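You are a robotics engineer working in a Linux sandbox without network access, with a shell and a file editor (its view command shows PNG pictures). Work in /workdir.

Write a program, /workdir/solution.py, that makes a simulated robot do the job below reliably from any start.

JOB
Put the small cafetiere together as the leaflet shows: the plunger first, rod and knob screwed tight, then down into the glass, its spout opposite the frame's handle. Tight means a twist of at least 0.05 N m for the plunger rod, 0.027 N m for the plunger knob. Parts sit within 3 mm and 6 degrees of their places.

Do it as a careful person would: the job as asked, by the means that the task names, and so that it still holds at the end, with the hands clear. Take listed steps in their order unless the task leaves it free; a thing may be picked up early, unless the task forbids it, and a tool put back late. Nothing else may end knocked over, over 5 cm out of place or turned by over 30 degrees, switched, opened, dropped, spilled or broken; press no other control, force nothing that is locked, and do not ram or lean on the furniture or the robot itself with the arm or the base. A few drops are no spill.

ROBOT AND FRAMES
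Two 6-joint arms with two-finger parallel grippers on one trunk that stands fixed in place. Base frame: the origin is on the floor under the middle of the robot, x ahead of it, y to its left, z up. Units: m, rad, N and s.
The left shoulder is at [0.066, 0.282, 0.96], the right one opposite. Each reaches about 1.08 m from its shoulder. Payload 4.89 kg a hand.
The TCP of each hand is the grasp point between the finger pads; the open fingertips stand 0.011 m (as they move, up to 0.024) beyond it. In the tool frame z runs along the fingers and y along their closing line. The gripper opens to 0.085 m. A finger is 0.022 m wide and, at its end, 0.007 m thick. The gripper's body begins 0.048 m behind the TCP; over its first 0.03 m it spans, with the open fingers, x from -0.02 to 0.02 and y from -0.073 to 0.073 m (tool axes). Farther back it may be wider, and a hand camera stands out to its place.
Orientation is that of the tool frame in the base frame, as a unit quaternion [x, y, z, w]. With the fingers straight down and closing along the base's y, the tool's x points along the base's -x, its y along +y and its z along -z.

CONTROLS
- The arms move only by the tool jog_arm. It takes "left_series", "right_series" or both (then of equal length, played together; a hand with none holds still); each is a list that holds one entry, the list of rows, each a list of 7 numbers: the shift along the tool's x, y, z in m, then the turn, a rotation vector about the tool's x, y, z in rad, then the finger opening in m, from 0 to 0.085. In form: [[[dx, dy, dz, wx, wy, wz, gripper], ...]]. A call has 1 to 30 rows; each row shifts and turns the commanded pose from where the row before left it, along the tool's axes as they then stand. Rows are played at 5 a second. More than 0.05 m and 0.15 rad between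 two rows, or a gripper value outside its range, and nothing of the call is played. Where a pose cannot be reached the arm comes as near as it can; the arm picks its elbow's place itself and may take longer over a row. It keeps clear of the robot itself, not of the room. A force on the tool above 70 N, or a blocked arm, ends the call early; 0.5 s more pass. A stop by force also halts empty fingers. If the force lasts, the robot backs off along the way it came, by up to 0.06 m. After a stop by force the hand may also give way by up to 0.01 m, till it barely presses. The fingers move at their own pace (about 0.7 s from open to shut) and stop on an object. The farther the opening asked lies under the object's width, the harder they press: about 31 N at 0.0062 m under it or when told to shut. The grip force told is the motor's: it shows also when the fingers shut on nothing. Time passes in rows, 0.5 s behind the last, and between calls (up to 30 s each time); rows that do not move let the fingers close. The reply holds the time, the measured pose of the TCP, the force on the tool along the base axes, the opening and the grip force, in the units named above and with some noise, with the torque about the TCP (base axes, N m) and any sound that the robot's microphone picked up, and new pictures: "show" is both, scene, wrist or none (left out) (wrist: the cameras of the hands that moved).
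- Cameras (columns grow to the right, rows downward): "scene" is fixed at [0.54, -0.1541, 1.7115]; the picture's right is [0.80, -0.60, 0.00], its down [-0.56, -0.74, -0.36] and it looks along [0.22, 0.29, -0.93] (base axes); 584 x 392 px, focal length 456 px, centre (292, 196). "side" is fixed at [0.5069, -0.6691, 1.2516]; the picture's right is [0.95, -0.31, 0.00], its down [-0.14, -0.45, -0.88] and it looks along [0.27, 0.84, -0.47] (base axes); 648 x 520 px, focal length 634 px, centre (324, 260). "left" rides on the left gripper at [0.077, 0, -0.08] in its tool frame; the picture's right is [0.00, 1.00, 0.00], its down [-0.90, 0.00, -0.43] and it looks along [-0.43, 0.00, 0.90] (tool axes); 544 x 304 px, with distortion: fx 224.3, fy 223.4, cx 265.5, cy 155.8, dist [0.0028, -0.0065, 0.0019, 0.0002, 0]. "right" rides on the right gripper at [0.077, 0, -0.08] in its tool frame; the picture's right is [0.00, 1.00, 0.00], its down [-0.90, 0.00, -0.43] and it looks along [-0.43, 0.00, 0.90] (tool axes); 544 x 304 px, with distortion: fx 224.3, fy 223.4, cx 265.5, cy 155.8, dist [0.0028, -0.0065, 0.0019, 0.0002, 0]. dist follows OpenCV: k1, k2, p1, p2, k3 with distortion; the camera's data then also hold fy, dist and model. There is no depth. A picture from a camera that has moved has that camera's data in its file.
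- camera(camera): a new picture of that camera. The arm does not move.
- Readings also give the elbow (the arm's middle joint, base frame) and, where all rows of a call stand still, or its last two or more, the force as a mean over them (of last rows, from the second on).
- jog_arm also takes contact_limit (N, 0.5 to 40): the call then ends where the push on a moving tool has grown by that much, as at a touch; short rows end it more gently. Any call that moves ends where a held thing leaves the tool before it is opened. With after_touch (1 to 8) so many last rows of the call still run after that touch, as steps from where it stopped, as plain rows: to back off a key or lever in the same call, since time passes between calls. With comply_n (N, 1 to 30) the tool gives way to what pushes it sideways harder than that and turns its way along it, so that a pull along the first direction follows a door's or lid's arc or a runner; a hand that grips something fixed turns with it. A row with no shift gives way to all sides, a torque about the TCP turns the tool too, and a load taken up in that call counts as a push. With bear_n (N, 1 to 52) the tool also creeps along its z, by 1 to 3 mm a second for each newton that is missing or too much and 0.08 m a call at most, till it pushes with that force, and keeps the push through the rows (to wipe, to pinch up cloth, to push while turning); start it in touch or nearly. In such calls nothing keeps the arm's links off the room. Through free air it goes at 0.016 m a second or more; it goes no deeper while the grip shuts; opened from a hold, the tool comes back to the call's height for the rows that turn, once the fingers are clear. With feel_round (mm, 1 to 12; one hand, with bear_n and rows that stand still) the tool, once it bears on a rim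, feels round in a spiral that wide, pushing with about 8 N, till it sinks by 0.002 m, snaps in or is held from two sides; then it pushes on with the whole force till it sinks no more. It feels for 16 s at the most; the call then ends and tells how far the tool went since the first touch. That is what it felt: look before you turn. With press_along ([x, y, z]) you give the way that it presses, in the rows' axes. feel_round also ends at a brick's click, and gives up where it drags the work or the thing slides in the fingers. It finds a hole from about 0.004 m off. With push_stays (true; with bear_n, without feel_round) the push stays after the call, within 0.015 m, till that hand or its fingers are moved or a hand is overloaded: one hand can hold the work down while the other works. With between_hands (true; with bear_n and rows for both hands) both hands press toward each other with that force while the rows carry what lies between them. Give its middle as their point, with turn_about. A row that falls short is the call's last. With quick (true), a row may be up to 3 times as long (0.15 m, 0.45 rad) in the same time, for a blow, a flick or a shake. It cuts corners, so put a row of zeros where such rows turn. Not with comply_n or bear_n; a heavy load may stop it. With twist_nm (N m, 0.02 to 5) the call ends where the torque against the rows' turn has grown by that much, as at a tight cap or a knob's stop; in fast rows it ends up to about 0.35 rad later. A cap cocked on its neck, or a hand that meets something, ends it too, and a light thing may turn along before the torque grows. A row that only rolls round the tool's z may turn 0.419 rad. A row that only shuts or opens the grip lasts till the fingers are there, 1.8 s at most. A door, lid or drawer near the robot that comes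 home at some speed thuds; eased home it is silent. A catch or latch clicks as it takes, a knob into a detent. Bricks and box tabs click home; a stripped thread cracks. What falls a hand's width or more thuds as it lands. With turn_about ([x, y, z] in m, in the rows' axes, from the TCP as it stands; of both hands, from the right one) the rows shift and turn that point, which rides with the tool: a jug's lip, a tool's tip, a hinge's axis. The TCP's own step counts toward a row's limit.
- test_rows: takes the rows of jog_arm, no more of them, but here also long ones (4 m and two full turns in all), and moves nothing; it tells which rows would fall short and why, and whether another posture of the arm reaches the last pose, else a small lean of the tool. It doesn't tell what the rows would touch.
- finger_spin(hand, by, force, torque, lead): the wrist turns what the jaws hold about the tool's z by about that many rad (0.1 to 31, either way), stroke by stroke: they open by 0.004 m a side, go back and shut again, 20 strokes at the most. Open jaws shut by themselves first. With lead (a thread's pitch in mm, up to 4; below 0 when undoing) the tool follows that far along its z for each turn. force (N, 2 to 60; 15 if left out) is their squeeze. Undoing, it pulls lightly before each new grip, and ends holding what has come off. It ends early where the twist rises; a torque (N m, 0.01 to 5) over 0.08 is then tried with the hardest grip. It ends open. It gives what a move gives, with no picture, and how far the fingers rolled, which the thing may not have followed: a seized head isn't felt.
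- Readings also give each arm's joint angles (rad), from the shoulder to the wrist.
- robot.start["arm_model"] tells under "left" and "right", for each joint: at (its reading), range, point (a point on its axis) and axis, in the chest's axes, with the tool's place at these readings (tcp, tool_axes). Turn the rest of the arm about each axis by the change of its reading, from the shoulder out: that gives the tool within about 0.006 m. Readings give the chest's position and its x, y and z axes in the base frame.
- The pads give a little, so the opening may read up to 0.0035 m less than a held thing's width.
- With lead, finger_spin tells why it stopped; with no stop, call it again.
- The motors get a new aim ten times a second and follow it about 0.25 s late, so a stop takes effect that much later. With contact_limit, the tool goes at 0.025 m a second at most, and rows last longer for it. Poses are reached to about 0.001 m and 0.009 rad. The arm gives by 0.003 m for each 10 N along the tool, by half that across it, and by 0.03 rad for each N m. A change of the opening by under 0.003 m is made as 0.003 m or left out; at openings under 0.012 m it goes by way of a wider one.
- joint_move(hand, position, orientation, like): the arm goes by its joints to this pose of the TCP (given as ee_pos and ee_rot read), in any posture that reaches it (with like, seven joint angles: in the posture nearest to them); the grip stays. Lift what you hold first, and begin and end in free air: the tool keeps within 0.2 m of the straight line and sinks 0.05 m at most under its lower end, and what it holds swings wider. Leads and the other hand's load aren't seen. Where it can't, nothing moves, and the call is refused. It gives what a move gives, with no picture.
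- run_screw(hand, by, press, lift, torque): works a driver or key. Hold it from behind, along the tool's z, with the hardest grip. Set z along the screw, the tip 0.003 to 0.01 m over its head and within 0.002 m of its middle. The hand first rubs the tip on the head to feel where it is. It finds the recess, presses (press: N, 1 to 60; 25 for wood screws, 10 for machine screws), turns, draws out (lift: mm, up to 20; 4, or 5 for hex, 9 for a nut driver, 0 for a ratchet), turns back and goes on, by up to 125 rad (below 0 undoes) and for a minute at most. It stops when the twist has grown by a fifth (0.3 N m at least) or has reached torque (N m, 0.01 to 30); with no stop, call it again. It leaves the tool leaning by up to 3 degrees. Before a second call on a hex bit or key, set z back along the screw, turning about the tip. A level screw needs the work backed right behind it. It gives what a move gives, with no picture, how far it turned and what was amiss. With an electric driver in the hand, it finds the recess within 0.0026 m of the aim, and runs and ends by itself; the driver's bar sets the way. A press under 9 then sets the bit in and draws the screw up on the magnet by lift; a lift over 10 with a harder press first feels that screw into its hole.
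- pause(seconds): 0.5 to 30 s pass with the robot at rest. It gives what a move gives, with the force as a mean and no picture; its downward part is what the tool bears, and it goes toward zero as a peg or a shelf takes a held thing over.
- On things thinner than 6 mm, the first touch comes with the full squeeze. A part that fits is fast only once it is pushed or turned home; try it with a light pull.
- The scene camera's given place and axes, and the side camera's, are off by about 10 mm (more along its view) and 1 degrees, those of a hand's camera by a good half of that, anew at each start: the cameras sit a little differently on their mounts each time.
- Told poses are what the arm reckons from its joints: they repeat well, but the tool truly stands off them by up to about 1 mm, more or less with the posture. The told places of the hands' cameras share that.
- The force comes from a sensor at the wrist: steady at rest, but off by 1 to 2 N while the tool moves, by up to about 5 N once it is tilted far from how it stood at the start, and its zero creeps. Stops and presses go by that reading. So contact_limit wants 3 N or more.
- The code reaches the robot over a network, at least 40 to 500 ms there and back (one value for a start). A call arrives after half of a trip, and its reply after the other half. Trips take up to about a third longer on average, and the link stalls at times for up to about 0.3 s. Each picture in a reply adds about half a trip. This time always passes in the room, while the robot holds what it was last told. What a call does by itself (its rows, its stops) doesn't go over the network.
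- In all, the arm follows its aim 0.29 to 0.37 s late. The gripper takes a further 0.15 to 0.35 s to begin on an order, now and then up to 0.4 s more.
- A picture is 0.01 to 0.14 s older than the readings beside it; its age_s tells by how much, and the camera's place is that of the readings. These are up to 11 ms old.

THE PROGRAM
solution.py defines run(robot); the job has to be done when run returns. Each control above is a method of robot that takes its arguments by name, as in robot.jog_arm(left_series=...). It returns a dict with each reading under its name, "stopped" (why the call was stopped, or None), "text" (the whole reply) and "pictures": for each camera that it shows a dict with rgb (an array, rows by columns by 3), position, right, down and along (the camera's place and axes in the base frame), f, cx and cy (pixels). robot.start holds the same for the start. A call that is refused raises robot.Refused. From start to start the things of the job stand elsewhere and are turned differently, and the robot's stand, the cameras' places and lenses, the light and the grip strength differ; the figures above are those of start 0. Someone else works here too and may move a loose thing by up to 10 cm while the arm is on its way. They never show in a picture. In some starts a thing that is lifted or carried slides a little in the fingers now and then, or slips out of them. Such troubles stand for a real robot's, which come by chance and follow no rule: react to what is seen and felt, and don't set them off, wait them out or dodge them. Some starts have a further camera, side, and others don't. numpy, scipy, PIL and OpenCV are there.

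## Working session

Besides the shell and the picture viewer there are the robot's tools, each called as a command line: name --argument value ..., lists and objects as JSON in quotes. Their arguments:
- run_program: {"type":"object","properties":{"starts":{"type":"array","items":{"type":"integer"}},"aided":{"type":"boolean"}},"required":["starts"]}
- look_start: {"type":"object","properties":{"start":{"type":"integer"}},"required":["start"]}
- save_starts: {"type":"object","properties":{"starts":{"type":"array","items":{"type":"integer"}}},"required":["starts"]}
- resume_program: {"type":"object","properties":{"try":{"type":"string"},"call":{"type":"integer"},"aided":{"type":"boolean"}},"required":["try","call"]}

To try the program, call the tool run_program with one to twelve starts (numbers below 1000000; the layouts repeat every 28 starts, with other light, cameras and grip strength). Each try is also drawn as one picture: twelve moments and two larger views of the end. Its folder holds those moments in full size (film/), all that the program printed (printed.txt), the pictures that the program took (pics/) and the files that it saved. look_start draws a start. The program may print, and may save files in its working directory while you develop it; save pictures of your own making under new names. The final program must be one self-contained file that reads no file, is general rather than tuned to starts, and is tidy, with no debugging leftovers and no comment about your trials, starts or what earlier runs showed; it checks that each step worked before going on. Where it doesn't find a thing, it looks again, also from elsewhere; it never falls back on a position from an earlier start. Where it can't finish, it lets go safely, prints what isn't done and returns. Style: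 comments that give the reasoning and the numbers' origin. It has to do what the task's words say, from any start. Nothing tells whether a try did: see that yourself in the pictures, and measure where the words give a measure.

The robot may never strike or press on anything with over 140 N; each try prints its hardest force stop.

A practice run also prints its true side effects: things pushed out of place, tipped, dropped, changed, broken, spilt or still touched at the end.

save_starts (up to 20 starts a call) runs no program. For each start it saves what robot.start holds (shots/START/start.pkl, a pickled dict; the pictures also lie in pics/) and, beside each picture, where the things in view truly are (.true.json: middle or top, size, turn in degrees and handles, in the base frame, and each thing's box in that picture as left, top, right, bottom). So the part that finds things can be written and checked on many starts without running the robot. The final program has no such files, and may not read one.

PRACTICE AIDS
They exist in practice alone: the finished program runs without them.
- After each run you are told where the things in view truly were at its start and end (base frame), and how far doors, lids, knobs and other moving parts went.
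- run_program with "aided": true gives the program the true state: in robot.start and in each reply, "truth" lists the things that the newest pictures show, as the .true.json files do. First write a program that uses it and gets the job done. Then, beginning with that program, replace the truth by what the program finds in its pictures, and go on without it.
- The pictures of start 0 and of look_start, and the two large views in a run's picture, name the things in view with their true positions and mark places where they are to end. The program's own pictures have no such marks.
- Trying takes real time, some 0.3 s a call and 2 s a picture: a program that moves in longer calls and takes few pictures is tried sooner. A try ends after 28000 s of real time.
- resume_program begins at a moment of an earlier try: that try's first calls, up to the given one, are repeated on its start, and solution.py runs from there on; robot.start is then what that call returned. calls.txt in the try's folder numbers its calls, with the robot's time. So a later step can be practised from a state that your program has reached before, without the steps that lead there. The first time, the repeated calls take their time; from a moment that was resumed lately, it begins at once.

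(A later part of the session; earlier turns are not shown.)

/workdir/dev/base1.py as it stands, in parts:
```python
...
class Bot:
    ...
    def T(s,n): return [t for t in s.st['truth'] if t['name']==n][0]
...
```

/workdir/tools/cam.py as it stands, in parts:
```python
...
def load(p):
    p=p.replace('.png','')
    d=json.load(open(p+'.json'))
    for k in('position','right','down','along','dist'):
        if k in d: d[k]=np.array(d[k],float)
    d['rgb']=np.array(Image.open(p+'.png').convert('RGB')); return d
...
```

View /workdir/view/a.png

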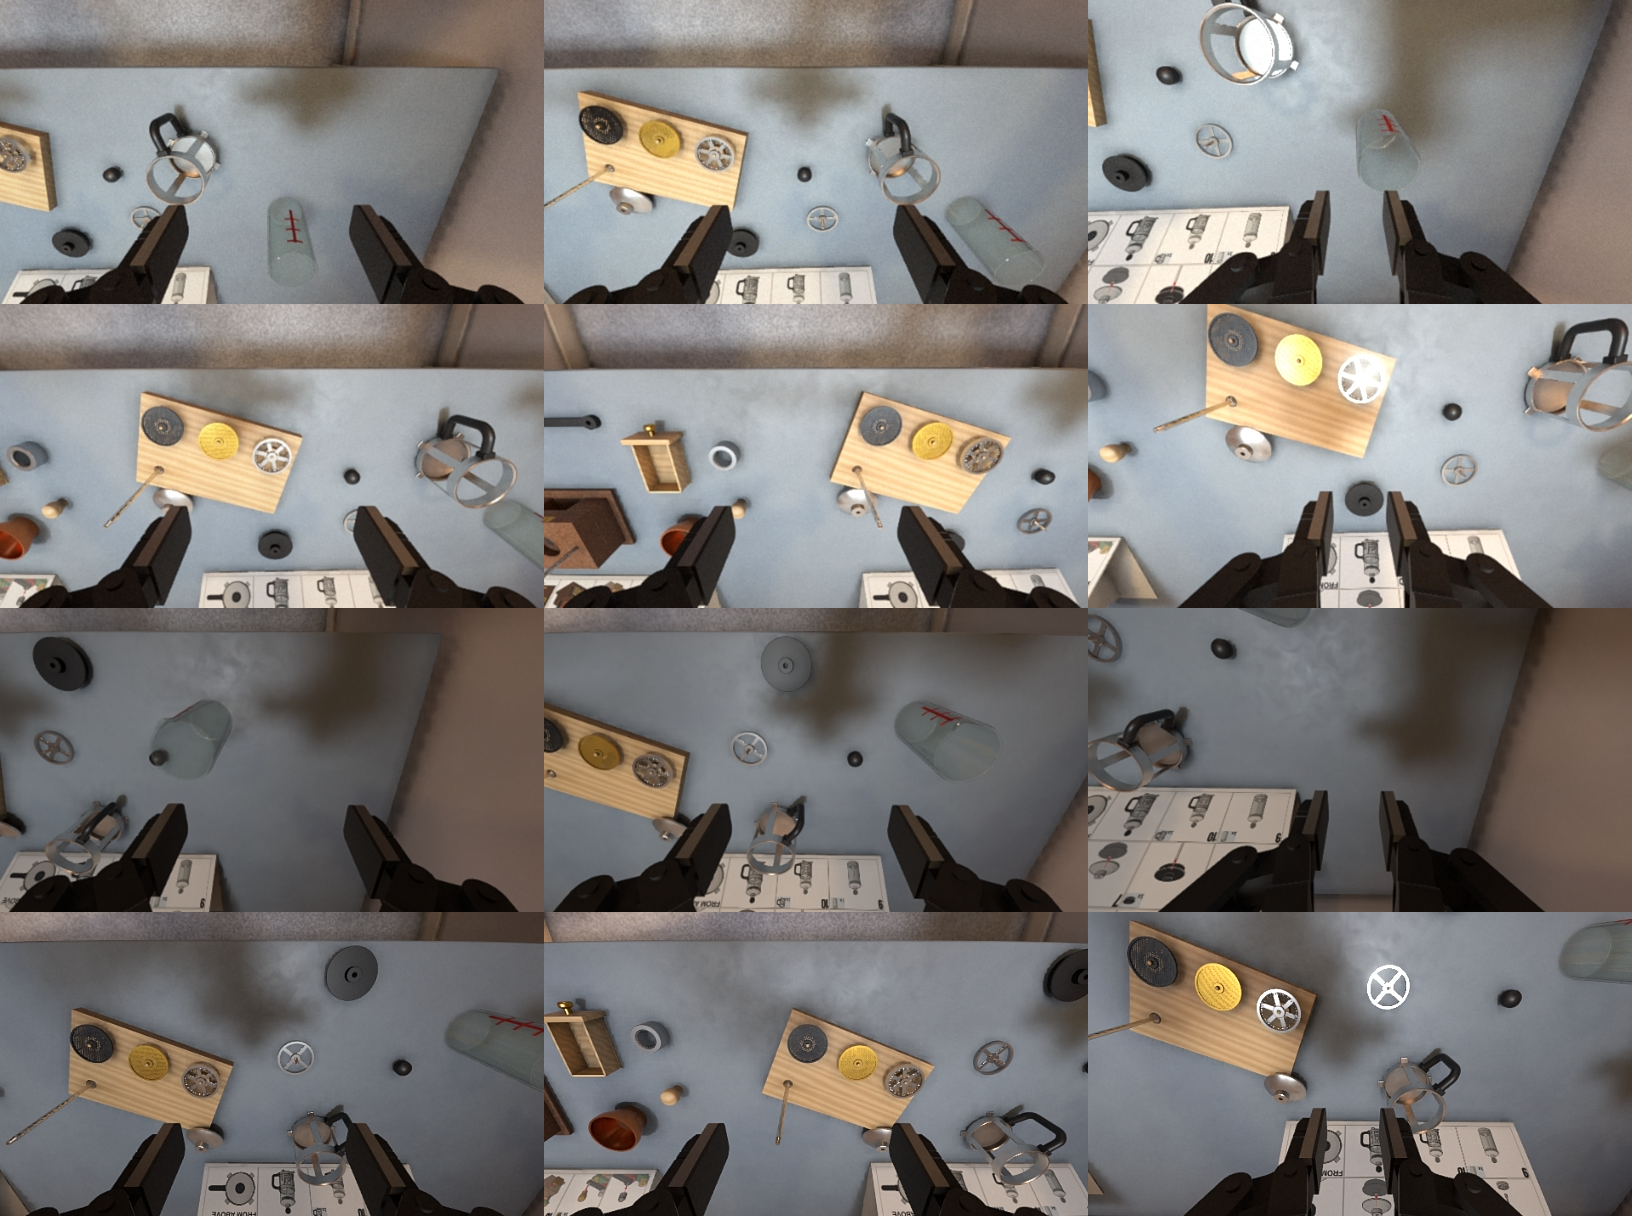

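```bash
cd /workdir; python3 - <<'E'
import pickle,glob
from PIL import Image
import numpy as np
ds=[pickle.load(open(f,'rb')) for f in sorted(glob.glob('runs/009_start13/v*.pkl'))]
def cr(i,h,box,s):
    im=ds[i]['pictures'][h]['rgb']; im=(255*(im/255.)**0.55).astype(np.uint8)
    im=Image.fromarray(im).crop(box); return np.array(im.resize((im.width*s,im.height*s),Image.BICUBIC))
a=cr(0,'left',(100,185,440,304),5); b=cr(3,'right',(100,175,440,294),5)
Image.fromarray(np.vstack([a,b])).save('view/a.png')
from scipy.spatial.transform import Rotation as Rot
for s in range(0,28,3):
    d=pickle.load(open(f'shots/{s}/start.pkl','rb'))
    for h in('left','right'):
        p=d['pictures'][h]; R=Rot.from_quat(d[h+'_ee_rot']).as_matrix()
        print(s,h,np.round(R.T@(p['position']-d[h+'_ee_pos']),4),np.round(R.T@p['along'],3),p['f'],p['fy'],p['cx'],p['cy'],p['dist'],p['rgb'].shape,p['model'])
E
```

```text
0 left [ 0.077  -0.0003 -0.0793] [-0.431 -0.001  0.902] 224.3 223.4 265.5 155.8 [ 0.0028 -0.0065  0.0019  0.0002  0.    ] (304, 544, 3) radial
0 right [ 0.078   0.     -0.0795] [-0.431 -0.002  0.902] 224.3 223.4 265.5 155.8 [ 0.0028 -0.0065  0.0019  0.0002  0.    ] (304, 544, 3) radial
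3 left [ 0.0771 -0.0004 -0.0791] [-0.432 -0.     0.902] 224.3 223.4 265.5 155.8 [ 0.0028 -0.0065  0.0019  0.0002  0.    ] (304, 544, 3) radial
3 right [ 0.0774  0.0011 -0.0791] [-0.431 -0.002  0.902] 224.3 223.4 265.5 155.8 [ 0.0028 -0.0065  0.0019  0.0002  0.    ] (304, 544, 3) radial
6 left [ 0.0769 -0.0002 -0.0794] [-0.431 -0.     0.902] 224.3 223.4 265.5 155.8 [ 0.0028 -0.0065  0.0019  0.0002  0.    ] (304, 544, 3) radial
6 right [ 0.0774  0.0006 -0.0793] [-0.431  0.     0.902] 224.3 223.4 265.5 155.8 [ 0.0028 -0.0065  0.0019  0.0002  0.    ] (304, 544, 3) radial
9 left [ 0.0765 -0.0005 -0.079 ] [-0.43   0.002  0.903] 224.3 223.4 265.5 155.8 [ 0.0028 -0.0065  0.0019  0.0002  0.    ] (304, 544, 3) radial
9 right [ 0.0779  0.0002 -0.0793] [-0.43   0.002  0.903] 224.3 223.4 265.5 155.8 [ 0.0028 -0.0065  0.0019  0.0002  0.    ] (304, 544, 3) radial
12 left [ 0.0766  0.0001 -0.0794] [-0.429  0.001  0.903] 224.3 223.4 265.5 155.8 [ 0.0028 -0.0065  0.0019  0.0002  0.    ] (304, 544, 3) radial
12 right [ 0.0768 -0.0009 -0.0795] [-0.43   0.     0.903] 224.3 223.4 265.5 155.8 [ 0.0028 -0.0065  0.0019  0.0002  0.    ] (304, 544, 3) radial
15 left [ 0.0773 -0.0003 -0.0789] [-0.431 -0.     0.902] 224.3 223.4 265.5 155.8 [ 0.0028 -0.0065  0.0019  0.0002  0.    ] (304, 544, 3) radial
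15 right [ 0.0767  0.0012 -0.0791] [-0.431 -0.001  0.902] 224.3 223.4 265.5 155.8 [ 0.0028 -0.0065  0.0019  0.0002  0.    ] (304, 544, 3) radial
18 left [ 0.0767  0.0003 -0.0788] [-0.43   0.     0.903] 224.3 223.4 265.5 155.8 [ 0.0028 -0.0065  0.0019  0.0002  0.    ] (304, 544, 3) radial
18 right [ 0.0766 -0.0015 -0.0792] [-0.43   0.001  0.903] 224.3 223.4 265.5 155.8 [ 0.0028 -0.0065  0.0019  0.0002  0.    ] (304, 544, 3) radial
21 left [ 0.0768  0.0003 -0.0792] [-0.43  -0.001  0.903] 224.3 223.4 265.5 155.8 [ 0.0028 -0.0065  0.0019  0.0002  0.    ] (304, 544, 3) radial
21 right [ 0.077  -0.0011 -0.0797] [-0.432  0.     0.902] 224.3 223.4 265.5 155.8 [ 0.0028 -0.0065  0.0019  0.0002  0.    ] (304, 544, 3) radial
24 left [ 0.0772  0.0005 -0.0789] [-0.43  -0.001  0.903] 224.3 223.4 265.5 155.8 [ 0.0028 -0.0065  0.0019  0.0002  0.    ] (304, 544, 3) radial
24 right [ 0.0764 -0.0007 -0.0793] [-0.431 -0.     0.902] 224.3 223.4 265.5 155.8 [ 0.0028 -0.0065  0.0019  0.0002  0.    ] (304, 544, 3) radial
27 left [ 0.0769 -0.0004 -0.0794] [-0.43  -0.     0.903] 224.3 223.4 265.5 155.8 [ 0.0028 -0.0065  0.0019  0.0002  0.    ] (304, 544, 3) radial
27 right [ 0.0778  0.0003 -0.0794] [-0.43  -0.001  0.903] 224.3 223.4 265.5 155.8 [ 0.0028 -0.0065  0.0019  0.0002  0.    ] (304, 544, 3) radial
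```

View /workdir/view/a.png

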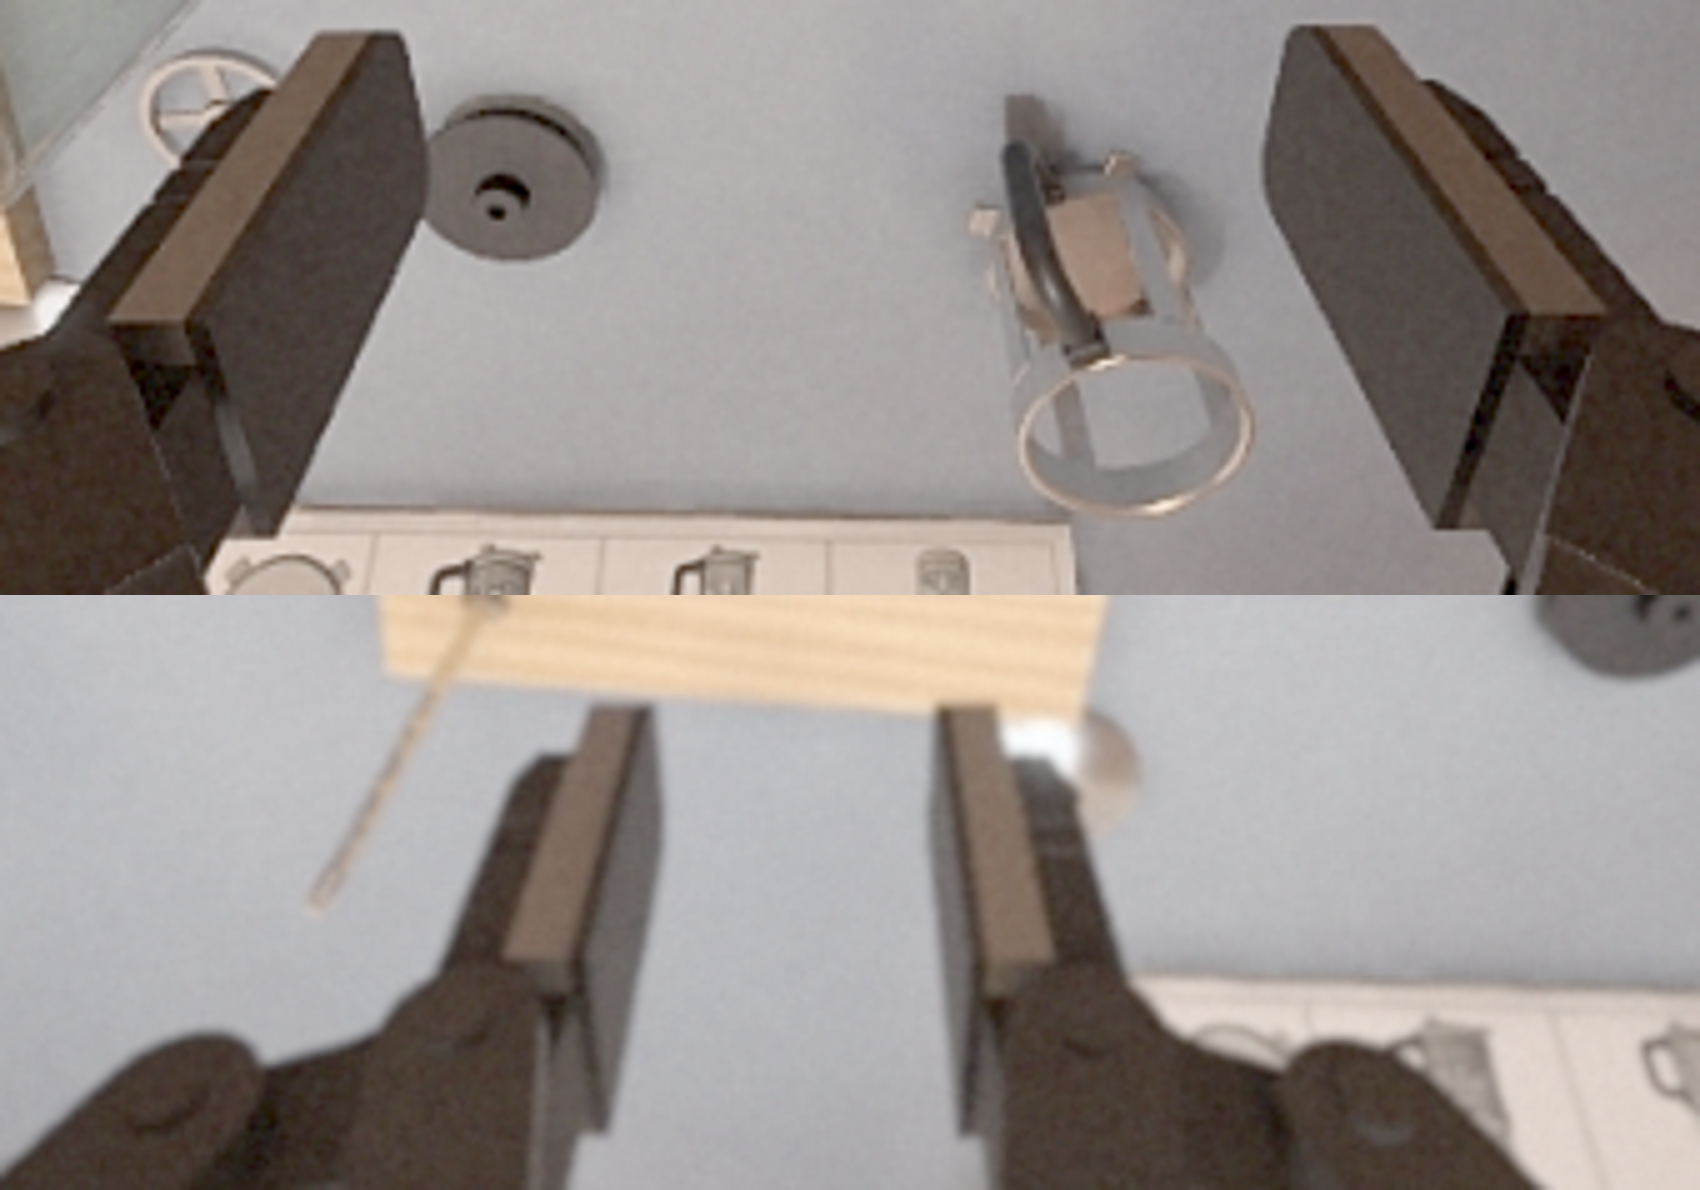

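```bash
cd /workdir; ls; ls dev tools runs; cat dev/base1.py
```

```text
__pycache__
dev
pics
runs
shots
solution.py
start0
tools
view
dev:
base0.py
base1.py
e1.py
e2.py
e3.py
e4.py
e5.py
e6.py

runs:
003_start20
004_start0
005_start0
006_start7
007_start7
008_start7
009_start13
009_start20
009_start24
009_start5

tools:
cam.py
mont.py
up.py
import numpy as np, cv2, time
from scipy.spatial.transform import Rotation as Rot
def Rz(a): return Rot.from_rotvec([0,0,a]).as_matrix()
def Ry(a): return Rot.from_rotvec([0,a,0]).as_matrix()
DOWN=np.diag([-1.,1.,-1.])
def tool(yaw=0.,pitch=0.): return Rz(yaw)@Ry(-pitch)@DOWN
def tip(op): return float(np.interp(op,[0,.02,.04,.06,.07,.085],[.0239,.0242,.0226,.0188,.016,.0109]))
class Bot:
    def __init__(s,robot):
        s.r=robot; s.st=dict(robot.start); s.op={h:min(0.085,robot.start[h+'_opening']) for h in('left','right')}
        s.cmd={h:s.pose(h) for h in s.op}; s.T0=time.time(); s.last=robot.start
    def upd(s,r): s.st.update(r); s.last=r; return r
    def pose(s,h): return np.array(s.st[h+'_ee_pos']),Rot.from_quat(s.st[h+'_ee_rot']).as_matrix()
    def path(s,h,*wps,**k):
        rows=[]; p0,R0=s.cmd[h]
        for w in wps:
            if not isinstance(w,(tuple,list)):
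                if w!='still': s.op[h]=w
                rows.append([0]*6+[s.op[h]]); continue
            p=np.array(w[0],float); R=w[1] if len(w)>1 and w[1] is not None else R0; v=w[2] if len(w)>2 else 0.048
            rv=Rot.from_matrix(R0.T@R).as_rotvec()
            n=int(max(1,np.ceil(np.linalg.norm(p-p0)/v),np.ceil(np.linalg.norm(rv)/0.145))); Rc=R0
            for i in range(n):
                rows.append([*(Rc.T@(p-p0)/n),*(rv/n),s.op[h]]); Rc=Rc@Rot.from_rotvec(rv/n).as_matrix()
            p0,R0=p,R
        return s.play(h,rows,**k)
    def play(s,h,rows,**k):
        for i in range(0,len(rows),30):
            part=[[float(x) for x in r] for r in rows[i:i+30]]
            r=s.upd(s.r.jog_arm(**{h+'_series':[part]},**k)); p,R=s.cmd[h]; Rb=R
            for w in part: p=p+R@w[:3]; R=R@Rot.from_rotvec(w[3:6]).as_matrix()
            s.cmd[h]=(p,R); s.op[h]=part[-1][6]
            if r['stopped']:
                m=s.pose(h); s.cmd[h]=(np.array([p[0],p[1],m[0][2]]) if np.linalg.norm(p[:2]-m[0][:2])<0.002 else m[0],R if np.allclose(R,Rb) else m[1]); break
        return r
    def pic(s,c): return s.upd(s.r.camera(camera=c))['pictures'][c]
    def T(s,n): return [t for t in s.st['truth'] if t['name']==n][0]
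    def rep(s,h,tag,*names):
        p,R=s.pose(h); pc,Rc=s.cmd[h]
        print(tag,'t',s.st['time'],'z',p[2],'dp',np.round((p-pc)*1e3,1).tolist(),'dr',np.round(Rot.from_matrix(R@Rc.T).as_rotvec()*1e3).tolist(),'q7',s.st[h+'_joint angles'][6],'F',s.st[h+'_contact_force'],'Tz',s.st[h+'_wrist_torque'][2],'op',s.st[h+'_opening'],(s.last['stopped'] or '')[:60],{k:v for k,v in s.last.items() if 'sound' in k or 'hear' in k} or '')
        if names: print('    ',' '.join(f"{t['name'][-5:]} {t['centre']} {t['yaw']:.0f}/{t['tilt']}" for t in s.st['truth'] if any(n in t['name'] for n in names)),'w',round(time.time()-s.T0))
```

```bash
cd /workdir; cat dev/e5.py; cat dev/e6.py; cat tools/cam.py tools/mont.py tools/up.py; cat shots/0/pics/*scene*.true.json | head -c 5000
```

```text
def run(robot):
    b=Bot(robot); h='right'; b.op[h]=0.0
    def stroke(h,push,lim,names,wide):
        q=b.st[h+'_joint angles'][6]*(1 if h=='right' else -1); a=2.9-q; n=int(np.ceil(a/0.41)); lead=0.0008/6.283
        r=b.play(h,[[0,0,push,0,0,0,0]]+[[0,0,lead*a/n,0,0,a/n,0]]*n,twist_nm=lim); b.rep(h,'fwd',*names)
        return r['stopped']
    def back(h,push,wide):
        q=b.st[h+'_joint angles'][6]*(1 if h=='right' else -1); a=2.9+q; n=int(np.ceil(a/0.41))
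        d=b.cmd[h][0][2]-b.pose(h)[0][2]
        b.play(h,[[0,0,d,0,0,0,0],[0,0,0,0,0,0,wide]]+[[0,0,0,0,0,-a/n,wide]]*n+[[0,0,0,0,0,0,0]]); b.rep(h,'back')
    def screw(h,names,wide,lim,push):
        for k in range(9):
            if stroke(h,push,lim,names,wide): break
            back(h,push,wide)
    screw(h,('rod','cross'),0.013,0.07,0.003)
    back(h,0,0.013)
    b.play(h,[[0,0,0.005,0,0,0,0]]); b.rep(h,'push')
    for k in range(5):
        b.play(h,[[0,0,0,0,0,0.1,0]]); b.rep(h,'tight','rod','cross')
    d=b.cmd[h][0][2]-b.pose(h)[0][2]
    b.play(h,[[0,0,d,0,0,0,0],[0,0,0,0,0,0,0.03]]); b.rep(h,'open','rod','cross')
    c=b.cmd[h][0][:2].copy()
    q=b.st[h+'_joint angles'][6]; b.play(h,[[0,0,-0.045,0,0,0,0.03]]+[[0,0,0,0,0,(1.0-q)/10,0.03]]*10); b.pic(h)
    def peck(h,xy,ztop,zend,off):
        for o in((0,0),(0.001,0),(-0.001,0),(0,0.001),(0,-0.001)):
            t=np.array(xy)+o
            b.path(h,([t[0]+off[0],t[1]+off[1],ztop+0.002+off[2]],None,0.02))
            b.path(h,([t[0]+off[0],t[1]+off[1],zend+off[2]],None,0.004),contact_limit=3); b.rep(h,'peck')
            if b.pose(h)[0][2]-off[2]<ztop-0.003: return t
    for name,pitch,top in(('lid strainer',0.55,0.025),('domed lid',0.0,0.023)):
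        R=tool(0.5,pitch); p=np.array(b.T(name)['centre'][:2])
        corner=R@np.array([0.011 if pitch else 0,0,tip(0.022)])
        g=np.array([*p,0.74+top-0.0075])-corner+(Rz(0.5)@[0.004,0,0] if pitch else 0)
        off=g-np.array([*p,0.74])
        b.path(h,([*b.cmd[h][0][:2],0.97],),([*g[:2],0.97],R),0.04,(g+[0,0,0.04],)); b.pic(h)
        b.path(h,(g,None,0.02),0.0); b.rep(h,'grip',name); b.pic(h)
        b.path(h,([*g[:2],0.925+off[2]],),(np.array([*c,0.925])+off,)); b.rep(h,'over',name,'rod'); b.pic(h)
        t=peck(h,c,0.907-0.016,0.87,off); b.rep(h,'on',name,'rod'); b.pic(h)
        if pitch: b.path(h,(np.array([*t,0.79])+off,None,0.02)); b.path(h,(np.array([*t,0.75])+off,None,0.005),contact_limit=3)
        else: b.path(h,([*b.cmd[h][0][:2],0.907-0.043],None,0.02))
        b.rep(h,'down',name,'rod'); b.pic(h)
        b.path(h,0.04,'still'); b.rep(h,'released',name,'rod'); print(b.last['text'].split('chest axes')[1][50:])
        b.path(h,([*b.cmd[h][0][:2],0.97],)); b.pic(h)
    b.path(h,([0.6,-0.25,1.0],tool()))
    h='left'; R=tool(0); p=np.array(b.T('plunger knob')['centre'][:2]); g=np.array([*p,0.744+tip(0.025)])
    b.path(h,([*p,1.0],R),0.045,(g+[0,0,0.04],)); b.pic(h)
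    b.path(h,(g,None,0.02),0.0); b.rep(h,'grip','knob'); b.pic(h); off=g-np.array([*p,0.74])
    c=np.array(b.T('plunger rod')['centre'][:2])
    b.path(h,([*p,0.93+off[2]],),([*c,0.93+off[2]],)); b.pic(h)
    b.path(h,([*c,0.909+off[2]],)); b.rep(h,'over','knob','rod'); b.pic(h)
    b.path(h,([*c,0.89+off[2]],None,0.004),contact_limit=3); b.rep(h,'touch','knob','rod'); b.pic(h)
    screw(h,('knob','rod'),0.032,0.06,0.003)
    back(h,0,0.032)
    b.play(h,[[0,0,0.004,0,0,0,0]]); b.rep(h,'push')
    for k in range(4):
        b.play(h,[[0,0,0,0,0,0.1,0]]); b.rep(h,'tight','knob','rod','cross')
    d=b.cmd[h][0][2]-b.pose(h)[0][2]
    b.play(h,[[0,0,d,0,0,0,0],[0,0,0,0,0,0,0.035]]); q=-b.st[h+'_joint angles'][6]; b.play(h,[[0,0,0,0,0,-q/7,0.035]]*7+[[0,0,0,0,0,0,0]])
    p=b.cmd[h][0]; c=np.array(b.T('cafetiere glass')['centre'][:2])
    b.path(h,(p+[0,0,0.15],)); b.rep(h,'lift','knob','cross','strainer','domed'); b.pic(h); b.pic('side')
    e=np.array(b.T('cross plate')['centre'][:2])-b.pose(h)[0][:2]
    b.path(h,([*(c-e),p[2]+0.15],),([*(c-e),p[2]+0.135],None,0.01)); b.rep(h,'over glass','knob','cross','glass'); b.pic(h)
    b.path(h,([*(c-e),p[2]-0.005],None,0.005),contact_limit=8); b.rep(h,'in glass','knob','cross','glass','strainer','domed'); b.pic(h); b.pic('side')
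def rows_to(b,h,p,R,op,n):
    p0,R0=b.cmd[h]; rv=Rot.from_matrix(R0.T@R).as_rotvec(); rows=[]; pc,Rc=p0,R0
    for i in range(1,n+1):
        pt=p0+(np.array(p)-p0)*i/n; Rt=R0@Rot.from_rotvec(rv*i/n).as_matrix()
        d=np.round(Rc.T@(pt-pc),4); w=np.round(Rot.from_matrix(Rc.T@Rt).as_rotvec(),3)
        rows.append([*map(float,d),*map(float,w),op]); pc=pc+Rc@d; Rc=Rc@Rot.from_rotvec(w).as_matrix()
    b.cmd[h]=(pc,Rc); return rows+[[0,0,0,0,0,0,op]]
def run(robot):
    b=Bot(robot); print('begin',time.time()%10000)
    for L,Rr,yaw,op in(((.70,.40,1.0),(.70,0,1.0),0,.085),((.70,.15,1.0),(.70,-.25,1.0),0,.085),((.85,.15,1.0),(.86,-.25,1.0),0,.03),((.86,.40,1.0),(.81,0,1.0),0,.03),((.76,.25,.94),(.76,-.15,.94),1.3,.06),((.76,.25,.94),(.76,-.15,.94),-1.3,.06)):
        R=tool(yaw); n=int(np.ceil(max(np.linalg.norm(np.array(L)-b.cmd['left'][0])/.048,np.linalg.norm(np.array(Rr)-b.cmd['right'][0])/.048,Rot.from_matrix(R@b.cmd['left'][1].T).magnitude()/.145)))
        r=b.upd(robot.jog_arm(left_series=[rows_to(b,'left',L,R,op,n)],right_series=[rows_to(b,'right',Rr,R,op,n)],show='wrist'))
        import pickle; pickle.dump({k:v for k,v in r.items()},open(f'v{int(r["time"]*10):04d}.pkl','wb'))
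        p,Rm=b.pose('left'); pc,Rc=b.cmd['left']; print(r['time'],np.round((p-pc)*1e3,1),np.round(Rot.from_matrix(Rm@Rc.T).as_rotvec()*1e3),end=' | ')
    print('end',time.time()%10000)
import json, numpy as np, cv2
from PIL import Image
def load(p):
    p=p.replace('.png','')
    d=json.load(open(p+'.json'))
    for k in('position','right','down','along','dist'):
        if k in d: d[k]=np.array(d[k],float)
    d['rgb']=np.array(Image.open(p+'.png').convert('RGB')); return d
def proj(c,P):
    P=np.asarray(P,float)-c['position']; x=P@c['right'];y=P@c['down'];z=P@c['along']
    return np.stack([c['cx']+c['f']*x/z,c['cy']+c.get('fy',c['f'])*y/z],-1)
def rect(c,o,u,v,nu,nv,res):
    i,j=np.meshgrid(np.arange(nu),np.arange(nv))
    P=np.array(o)+i[...,None]*res*np.array(u)+j[...,None]*res*np.array(v)
    q=proj(c,P).astype(np.float32)
    return cv2.remap(c['rgb'],q[...,0],q[...,1],cv2.INTER_CUBIC)
import sys
from PIL import Image, ImageDraw
out=sys.argv[1]; cols=int(sys.argv[2]); s=float(sys.argv[3]); fs=sys.argv[4:]
ims=[Image.open(f).convert('RGB') for f in fs]
w=int(max(i.width for i in ims)*s); h=int(max(i.height for i in ims)*s)
rows=(len(ims)+cols-1)//cols
M=Image.new('RGB',(w*cols,h*rows))
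for k,(i,f) in enumerate(zip(ims,fs)):
    i=i.resize((int(i.width*s),int(i.height*s)),Image.LANCZOS)
    ImageDraw.Draw(i).text((3,3),f[-32:],fill=(255,255,0))
    M.paste(i,((k%cols)*w,(k//cols)*h))
M.save(out)
import sys
from PIL import Image
p=sys.argv[1]; s=float(sys.argv[2]); im=Image.open(p)
if len(sys.argv)>4:
    im=im.crop(tuple(int(v) for v in sys.argv[4].split(',')))
im.resize((int(im.width*s),int(im.height*s)),Image.LANCZOS).save(sys.argv[3])
{"time_s": 0.0, "things": [{"name": "cafetiere frame", "centre": [0.76, 0.047, 0.785], "size": [0.122, 0.076, 0.09], "yaw": 63.0, "tilt": 0, "foot_top_z": [0.74, 0.83], "box": [298, 204, 339, 269]}, {"name": "cafetiere glass", "centre": [0.909, 0.203, 0.805], "size": [0.068, 0.068, 0.13], "yaw": 132.0, "tilt": 0, "foot_top_z": [0.74, 0.87], "box": [310, 111, 347, 166]}, {"name": "cross plate", "centre": [0.74, 0.239, 0.753], "size": [0.059, 0.059, 0.027], "yaw": 58.0, "tilt": 0, "foot_top_z": [0.74, 0.767], "box": [243, 169, 269, 193]}, {"name": "fine filter", "centre": [0.751, -0.164, 0.769], "size": [0.059, 0.059, 0.003], "yaw": 87.0, "tilt": 0, "foot_top_z": [0.768, 0.771], "box": [362, 306, 392, 337]}, {"name": "coarse filter", "centre": [0.747, -0.246, 0.769], "size": [0.059, 0.059, 0.003], "yaw": 87.0, "tilt": 0, "foot_top_z": [0.768, 0.771], "box": [388, 342, 419, 374]}, {"name": "spiral plate", "centre": [0.755, -0.082, 0.771], "size": [0.059, 0.059, 0.006], "yaw": 87.0, "tilt": 0, "foot_top_z": [0.768, 0.774], "box": [338, 272, 367, 302]}, {"name": "lid strainer", "centre": [0.934, 0.037, 0.752], "size": [0.069, 0.069, 0.025], "yaw": -27.0, "tilt": 0, "foot_top_z": [0.74, 0.765], "box": [364, 184, 395, 213]}, {"name": "domed lid", "centre": [0.846, -0.111, 0.769], "size": [0.071, 0.071, 0.023], "yaw": -2.0, "tilt":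 0, "foot_top_z": [0.758, 0.781], "box": [377, 257, 411, 291]}, {"name": "plunger rod", "centre": [0.827, -0.252, 0.818], "size": [0.013, 0.013, 0.149], "yaw": 87.0, "tilt": 0, "foot_top_z": [0.744, 0.893], "box": [430, 327, 459, 339]}, {"name": "plunger knob", "centre": [0.722, 0.378, 0.751], "size": [0.025, 0.025, 0.023], "yaw": -76.0, "tilt": 0, "foot_top_z": [0.74, 0.763], "box": [211, 135, 222, 146]}, {"name": "drying rack", "centre": [0.789, -0.166, 0.758], "size": [0.24, 0.15, 0.036], "yaw": -93.0, "tilt": 0, "foot_top_z": [0.74, 0.776], "box": [326, 244, 458, 387]}, {"name": "ring burr", "centre": [0.72, -0.44, 0.752], "size": [0.044, 0.044, 0.024], "yaw": 90.0, "tilt": 0, "foot_top_z": [0.74, 0.764]}]}
```

```bash
cd /workdir; ls runs/004_start0 runs/004_start0/pics runs/009_start5 runs/009_start5/pics runs/008_start7/pics | head -150; ls shots/0 shots/0/pics; python -c "
import pickle
d=pickle.load(open('shots/0/start.pkl','rb'))
print(d.keys()); print(d['arm_model']); print(d['text'][:1500])
"
```

```text
runs/004_start0:
calls.txt
film
film.png
pics
printed.txt
solution.py

runs/004_start0/pics:
000_left.json
000_left.png
000_right.json
000_right.png
000_scene.json
000_scene.png
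000_side.json
000_side.png
002_left.json
002_left.png
004_left.json
004_left.png
006_left.json
006_left.png
009_left.json
009_left.png
011_left.json
011_left.png
014_left.json
014_left.png
017_left.json
017_left.png
019_left.json
019_left.png
021_left.json
021_left.png
025_right.json
025_right.png
027_right.json
027_right.png
029_right.json
029_right.png
031_right.json
031_right.png
036_right.json
036_right.png
041_right.json
041_right.png
046_right.json
046_right.png
049_left.json
049_left.png
052_left.json
052_left.png

runs/008_start7/pics:
088_side.json
088_side.png
122_right.json
122_right.png
124_right.json
124_right.png
126_right.json
126_right.png
129_right.json
129_right.png
132_right.json
132_right.png
135_right.json
135_right.png
139_right.json
139_right.png
141_right.json
141_right.png
143_right.json
143_right.png
146_right.json
146_right.png
149_right.json
149_right.png
151_right.json
151_right.png
154_right.json
154_right.png
158_left.json
158_left.png
160_left.json
160_left.png
162_left.json
162_left.png
165_left.json
165_left.png
167_left.json
167_left.png
197_left.json
197_left.png
198_side.json
198_side.png
200_left.json
200_left.png
203_left.json
203_left.png
204_side.json
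204_side.png

runs/009_start5:
calls.txt
film
film.png
pics
printed.txt
solution.py
v0021.pkl
v0050.pkl
v0074.pkl
v0104.pkl
v0139.pkl
v0192.pkl

runs/009_start5/pics:
000_left.json
000_left.png
000_right.json
000_right.png
000_scene.json
000_scene.png
000_side.json
000_side.png
001_left.json
001_left.png
001_right.json
001_right.png
002_left.json
002_left.png
002_right.json
002_right.png
003_left.json
003_left.png
003_right.json
003_right.png
005_left.json
005_left.png
005_right.json
005_right.png
006_left.json
006_left.png
006_right.json
006_right.png
008_left.json
008_left.png
008_right.json
shots/0:
pics
start.pkl

shots/0/pics:
000_left.json
000_left.png
000_left.true.json
000_right.json
000_right.png
000_right.true.json
000_scene.json
000_scene.png
000_scene.true.json
000_side.json
000_side.png
000_side.true.json
dict_keys(['stopped', 'text', 'time', 'left_ee_pos', 'left_ee_rot', 'left_contact_force', 'left_wrist_torque', 'left_opening', 'left_grasp_force', 'left_joint angles', 'left_elbow', 'right_ee_pos', 'right_ee_rot', 'right_contact_force', 'right_wrist_torque', 'right_opening', 'right_grasp_force', 'right_joint angles', 'right_elbow', 'chest position', 'chest axes', 'pictures', 'arm_model'])
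{'left': {'at': [-0.04276, 0.36757, 0.0, 1.45194, 1.81985, 1.57045, -0.04259], 'range': [[-2.96706, 2.96706], [-1.65806, 1.95477], [0.0, 0.0], [0.03491, 2.86234], [-1.15192, 4.76475], [-2.96706, 2.96706], [-3.05433, 3.05433]], 'point': [[0.06, 0.42, 0.0], [0.0659, 0.2821, 0.0], [0.0659, 0.2821, 0.0], [0.2129, 0.4195, 0.3966], [0.5925, 0.4357, 0.3001], [0.5979, 0.3088, 0.3001], [0.6978, 0.3131, 0.2001]], 'axis': [[0.0, 0.0, -1.0], [-0.0427, 0.9991, 0.0], [0.0, 0.0, 0.0], [-0.0427, 0.9991, 0.0], [0.0427, -0.9991, 0.0], [0.9991, 0.0427, 0.0002], [-0.0003, 0.0004, 1.0]], 'slides': [False, False, False, False, False, False, False], 'tcp': [0.6979, 0.313, 0.0581], 'tool_axes': [[-1.0, -0.0002, -0.0003], [-0.0002, 1.0, -0.0004], [0.0003, -0.0004, -1.0]]}, 'right': {'at': [0.14713, -0.00768, 0.0, 1.76645, 1.75877, 1.5708, 0.14713], 'range': [[-2.96706, 2.96706], [-1.65806, 1.95477], [0.0, 0.0], [0.03491, 2.86234], [-1.15192, 4.76475], [-2.96706, 2.96706], [-3.05433, 3.05433]], 'point': [[0.06, -0.42, 0.0], [0.0398, -0.2835, 0.0], [0.0398, -0.2835, 0.0], [0.0557, -0.4136, 0.425], [0.4367, -0.3571, 0.3518], [0.418, -0.2315, 0.3518], [0.517, -0.2168, 0.2518]], 'axis': [[0.0, 0.0, 1.0], [-0.1466, 0.9892, 0.0], [0.0, 0.0, 0.0], [-0.1466, 0.9892, 0.0], [0.1466, -0.9892, 0.0], [-0.9892, -0.1466, -0.0001], [0.0001, 0.0, -1.0]], 'slides': [False, False, False, False, False, False, False], 'tcp': [0.517, -0.2168, 0.1098], 'tool_axes': [[-1.0, 0.0001, -0.0001], [0.0001, 1.0, 0.0], [0.0001, 0.0, -1.0]]}}
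time: 0.0
left_ee_pos: [0.6981, 0.313, 1.0181]
left_ee_rot: [0.0, 1.0, 0.0, 0.0]
left_contact_force: [0.0, 0.0, 0.0]
left_wrist_torque: [0.0, 0.0, 0.0]
left_opening: 0.0853
left_grasp_force: 0.1
left_joint angles: [-0.042, 0.368, 0.0, 1.452, 1.82, 1.571, -0.042]
left_elbow: [0.2129, 0.4202, 1.3569]
right_ee_pos: [0.5171, -0.2169, 1.0697]
right_ee_rot: [0.0, 1.0, 0.0, 0.0]
right_contact_force: [0.0, 0.0, 0.0]
right_wrist_torque: [0.0, 0.0, 0.0]
right_opening: 0.0853
right_grasp_force: 0.0
right_joint angles: [0.147, -0.007, 0.0, 1.766, 1.759, 1.571, 0.147]
right_elbow: [0.0559, -0.4141, 1.3849]
chest position: [-0.0, 0.0, 0.96]
chest axes: [[1.0, 0.0, 0.0], [0.0, 1.0, 0.0], [0.0, 0.0, 1.0]]
```

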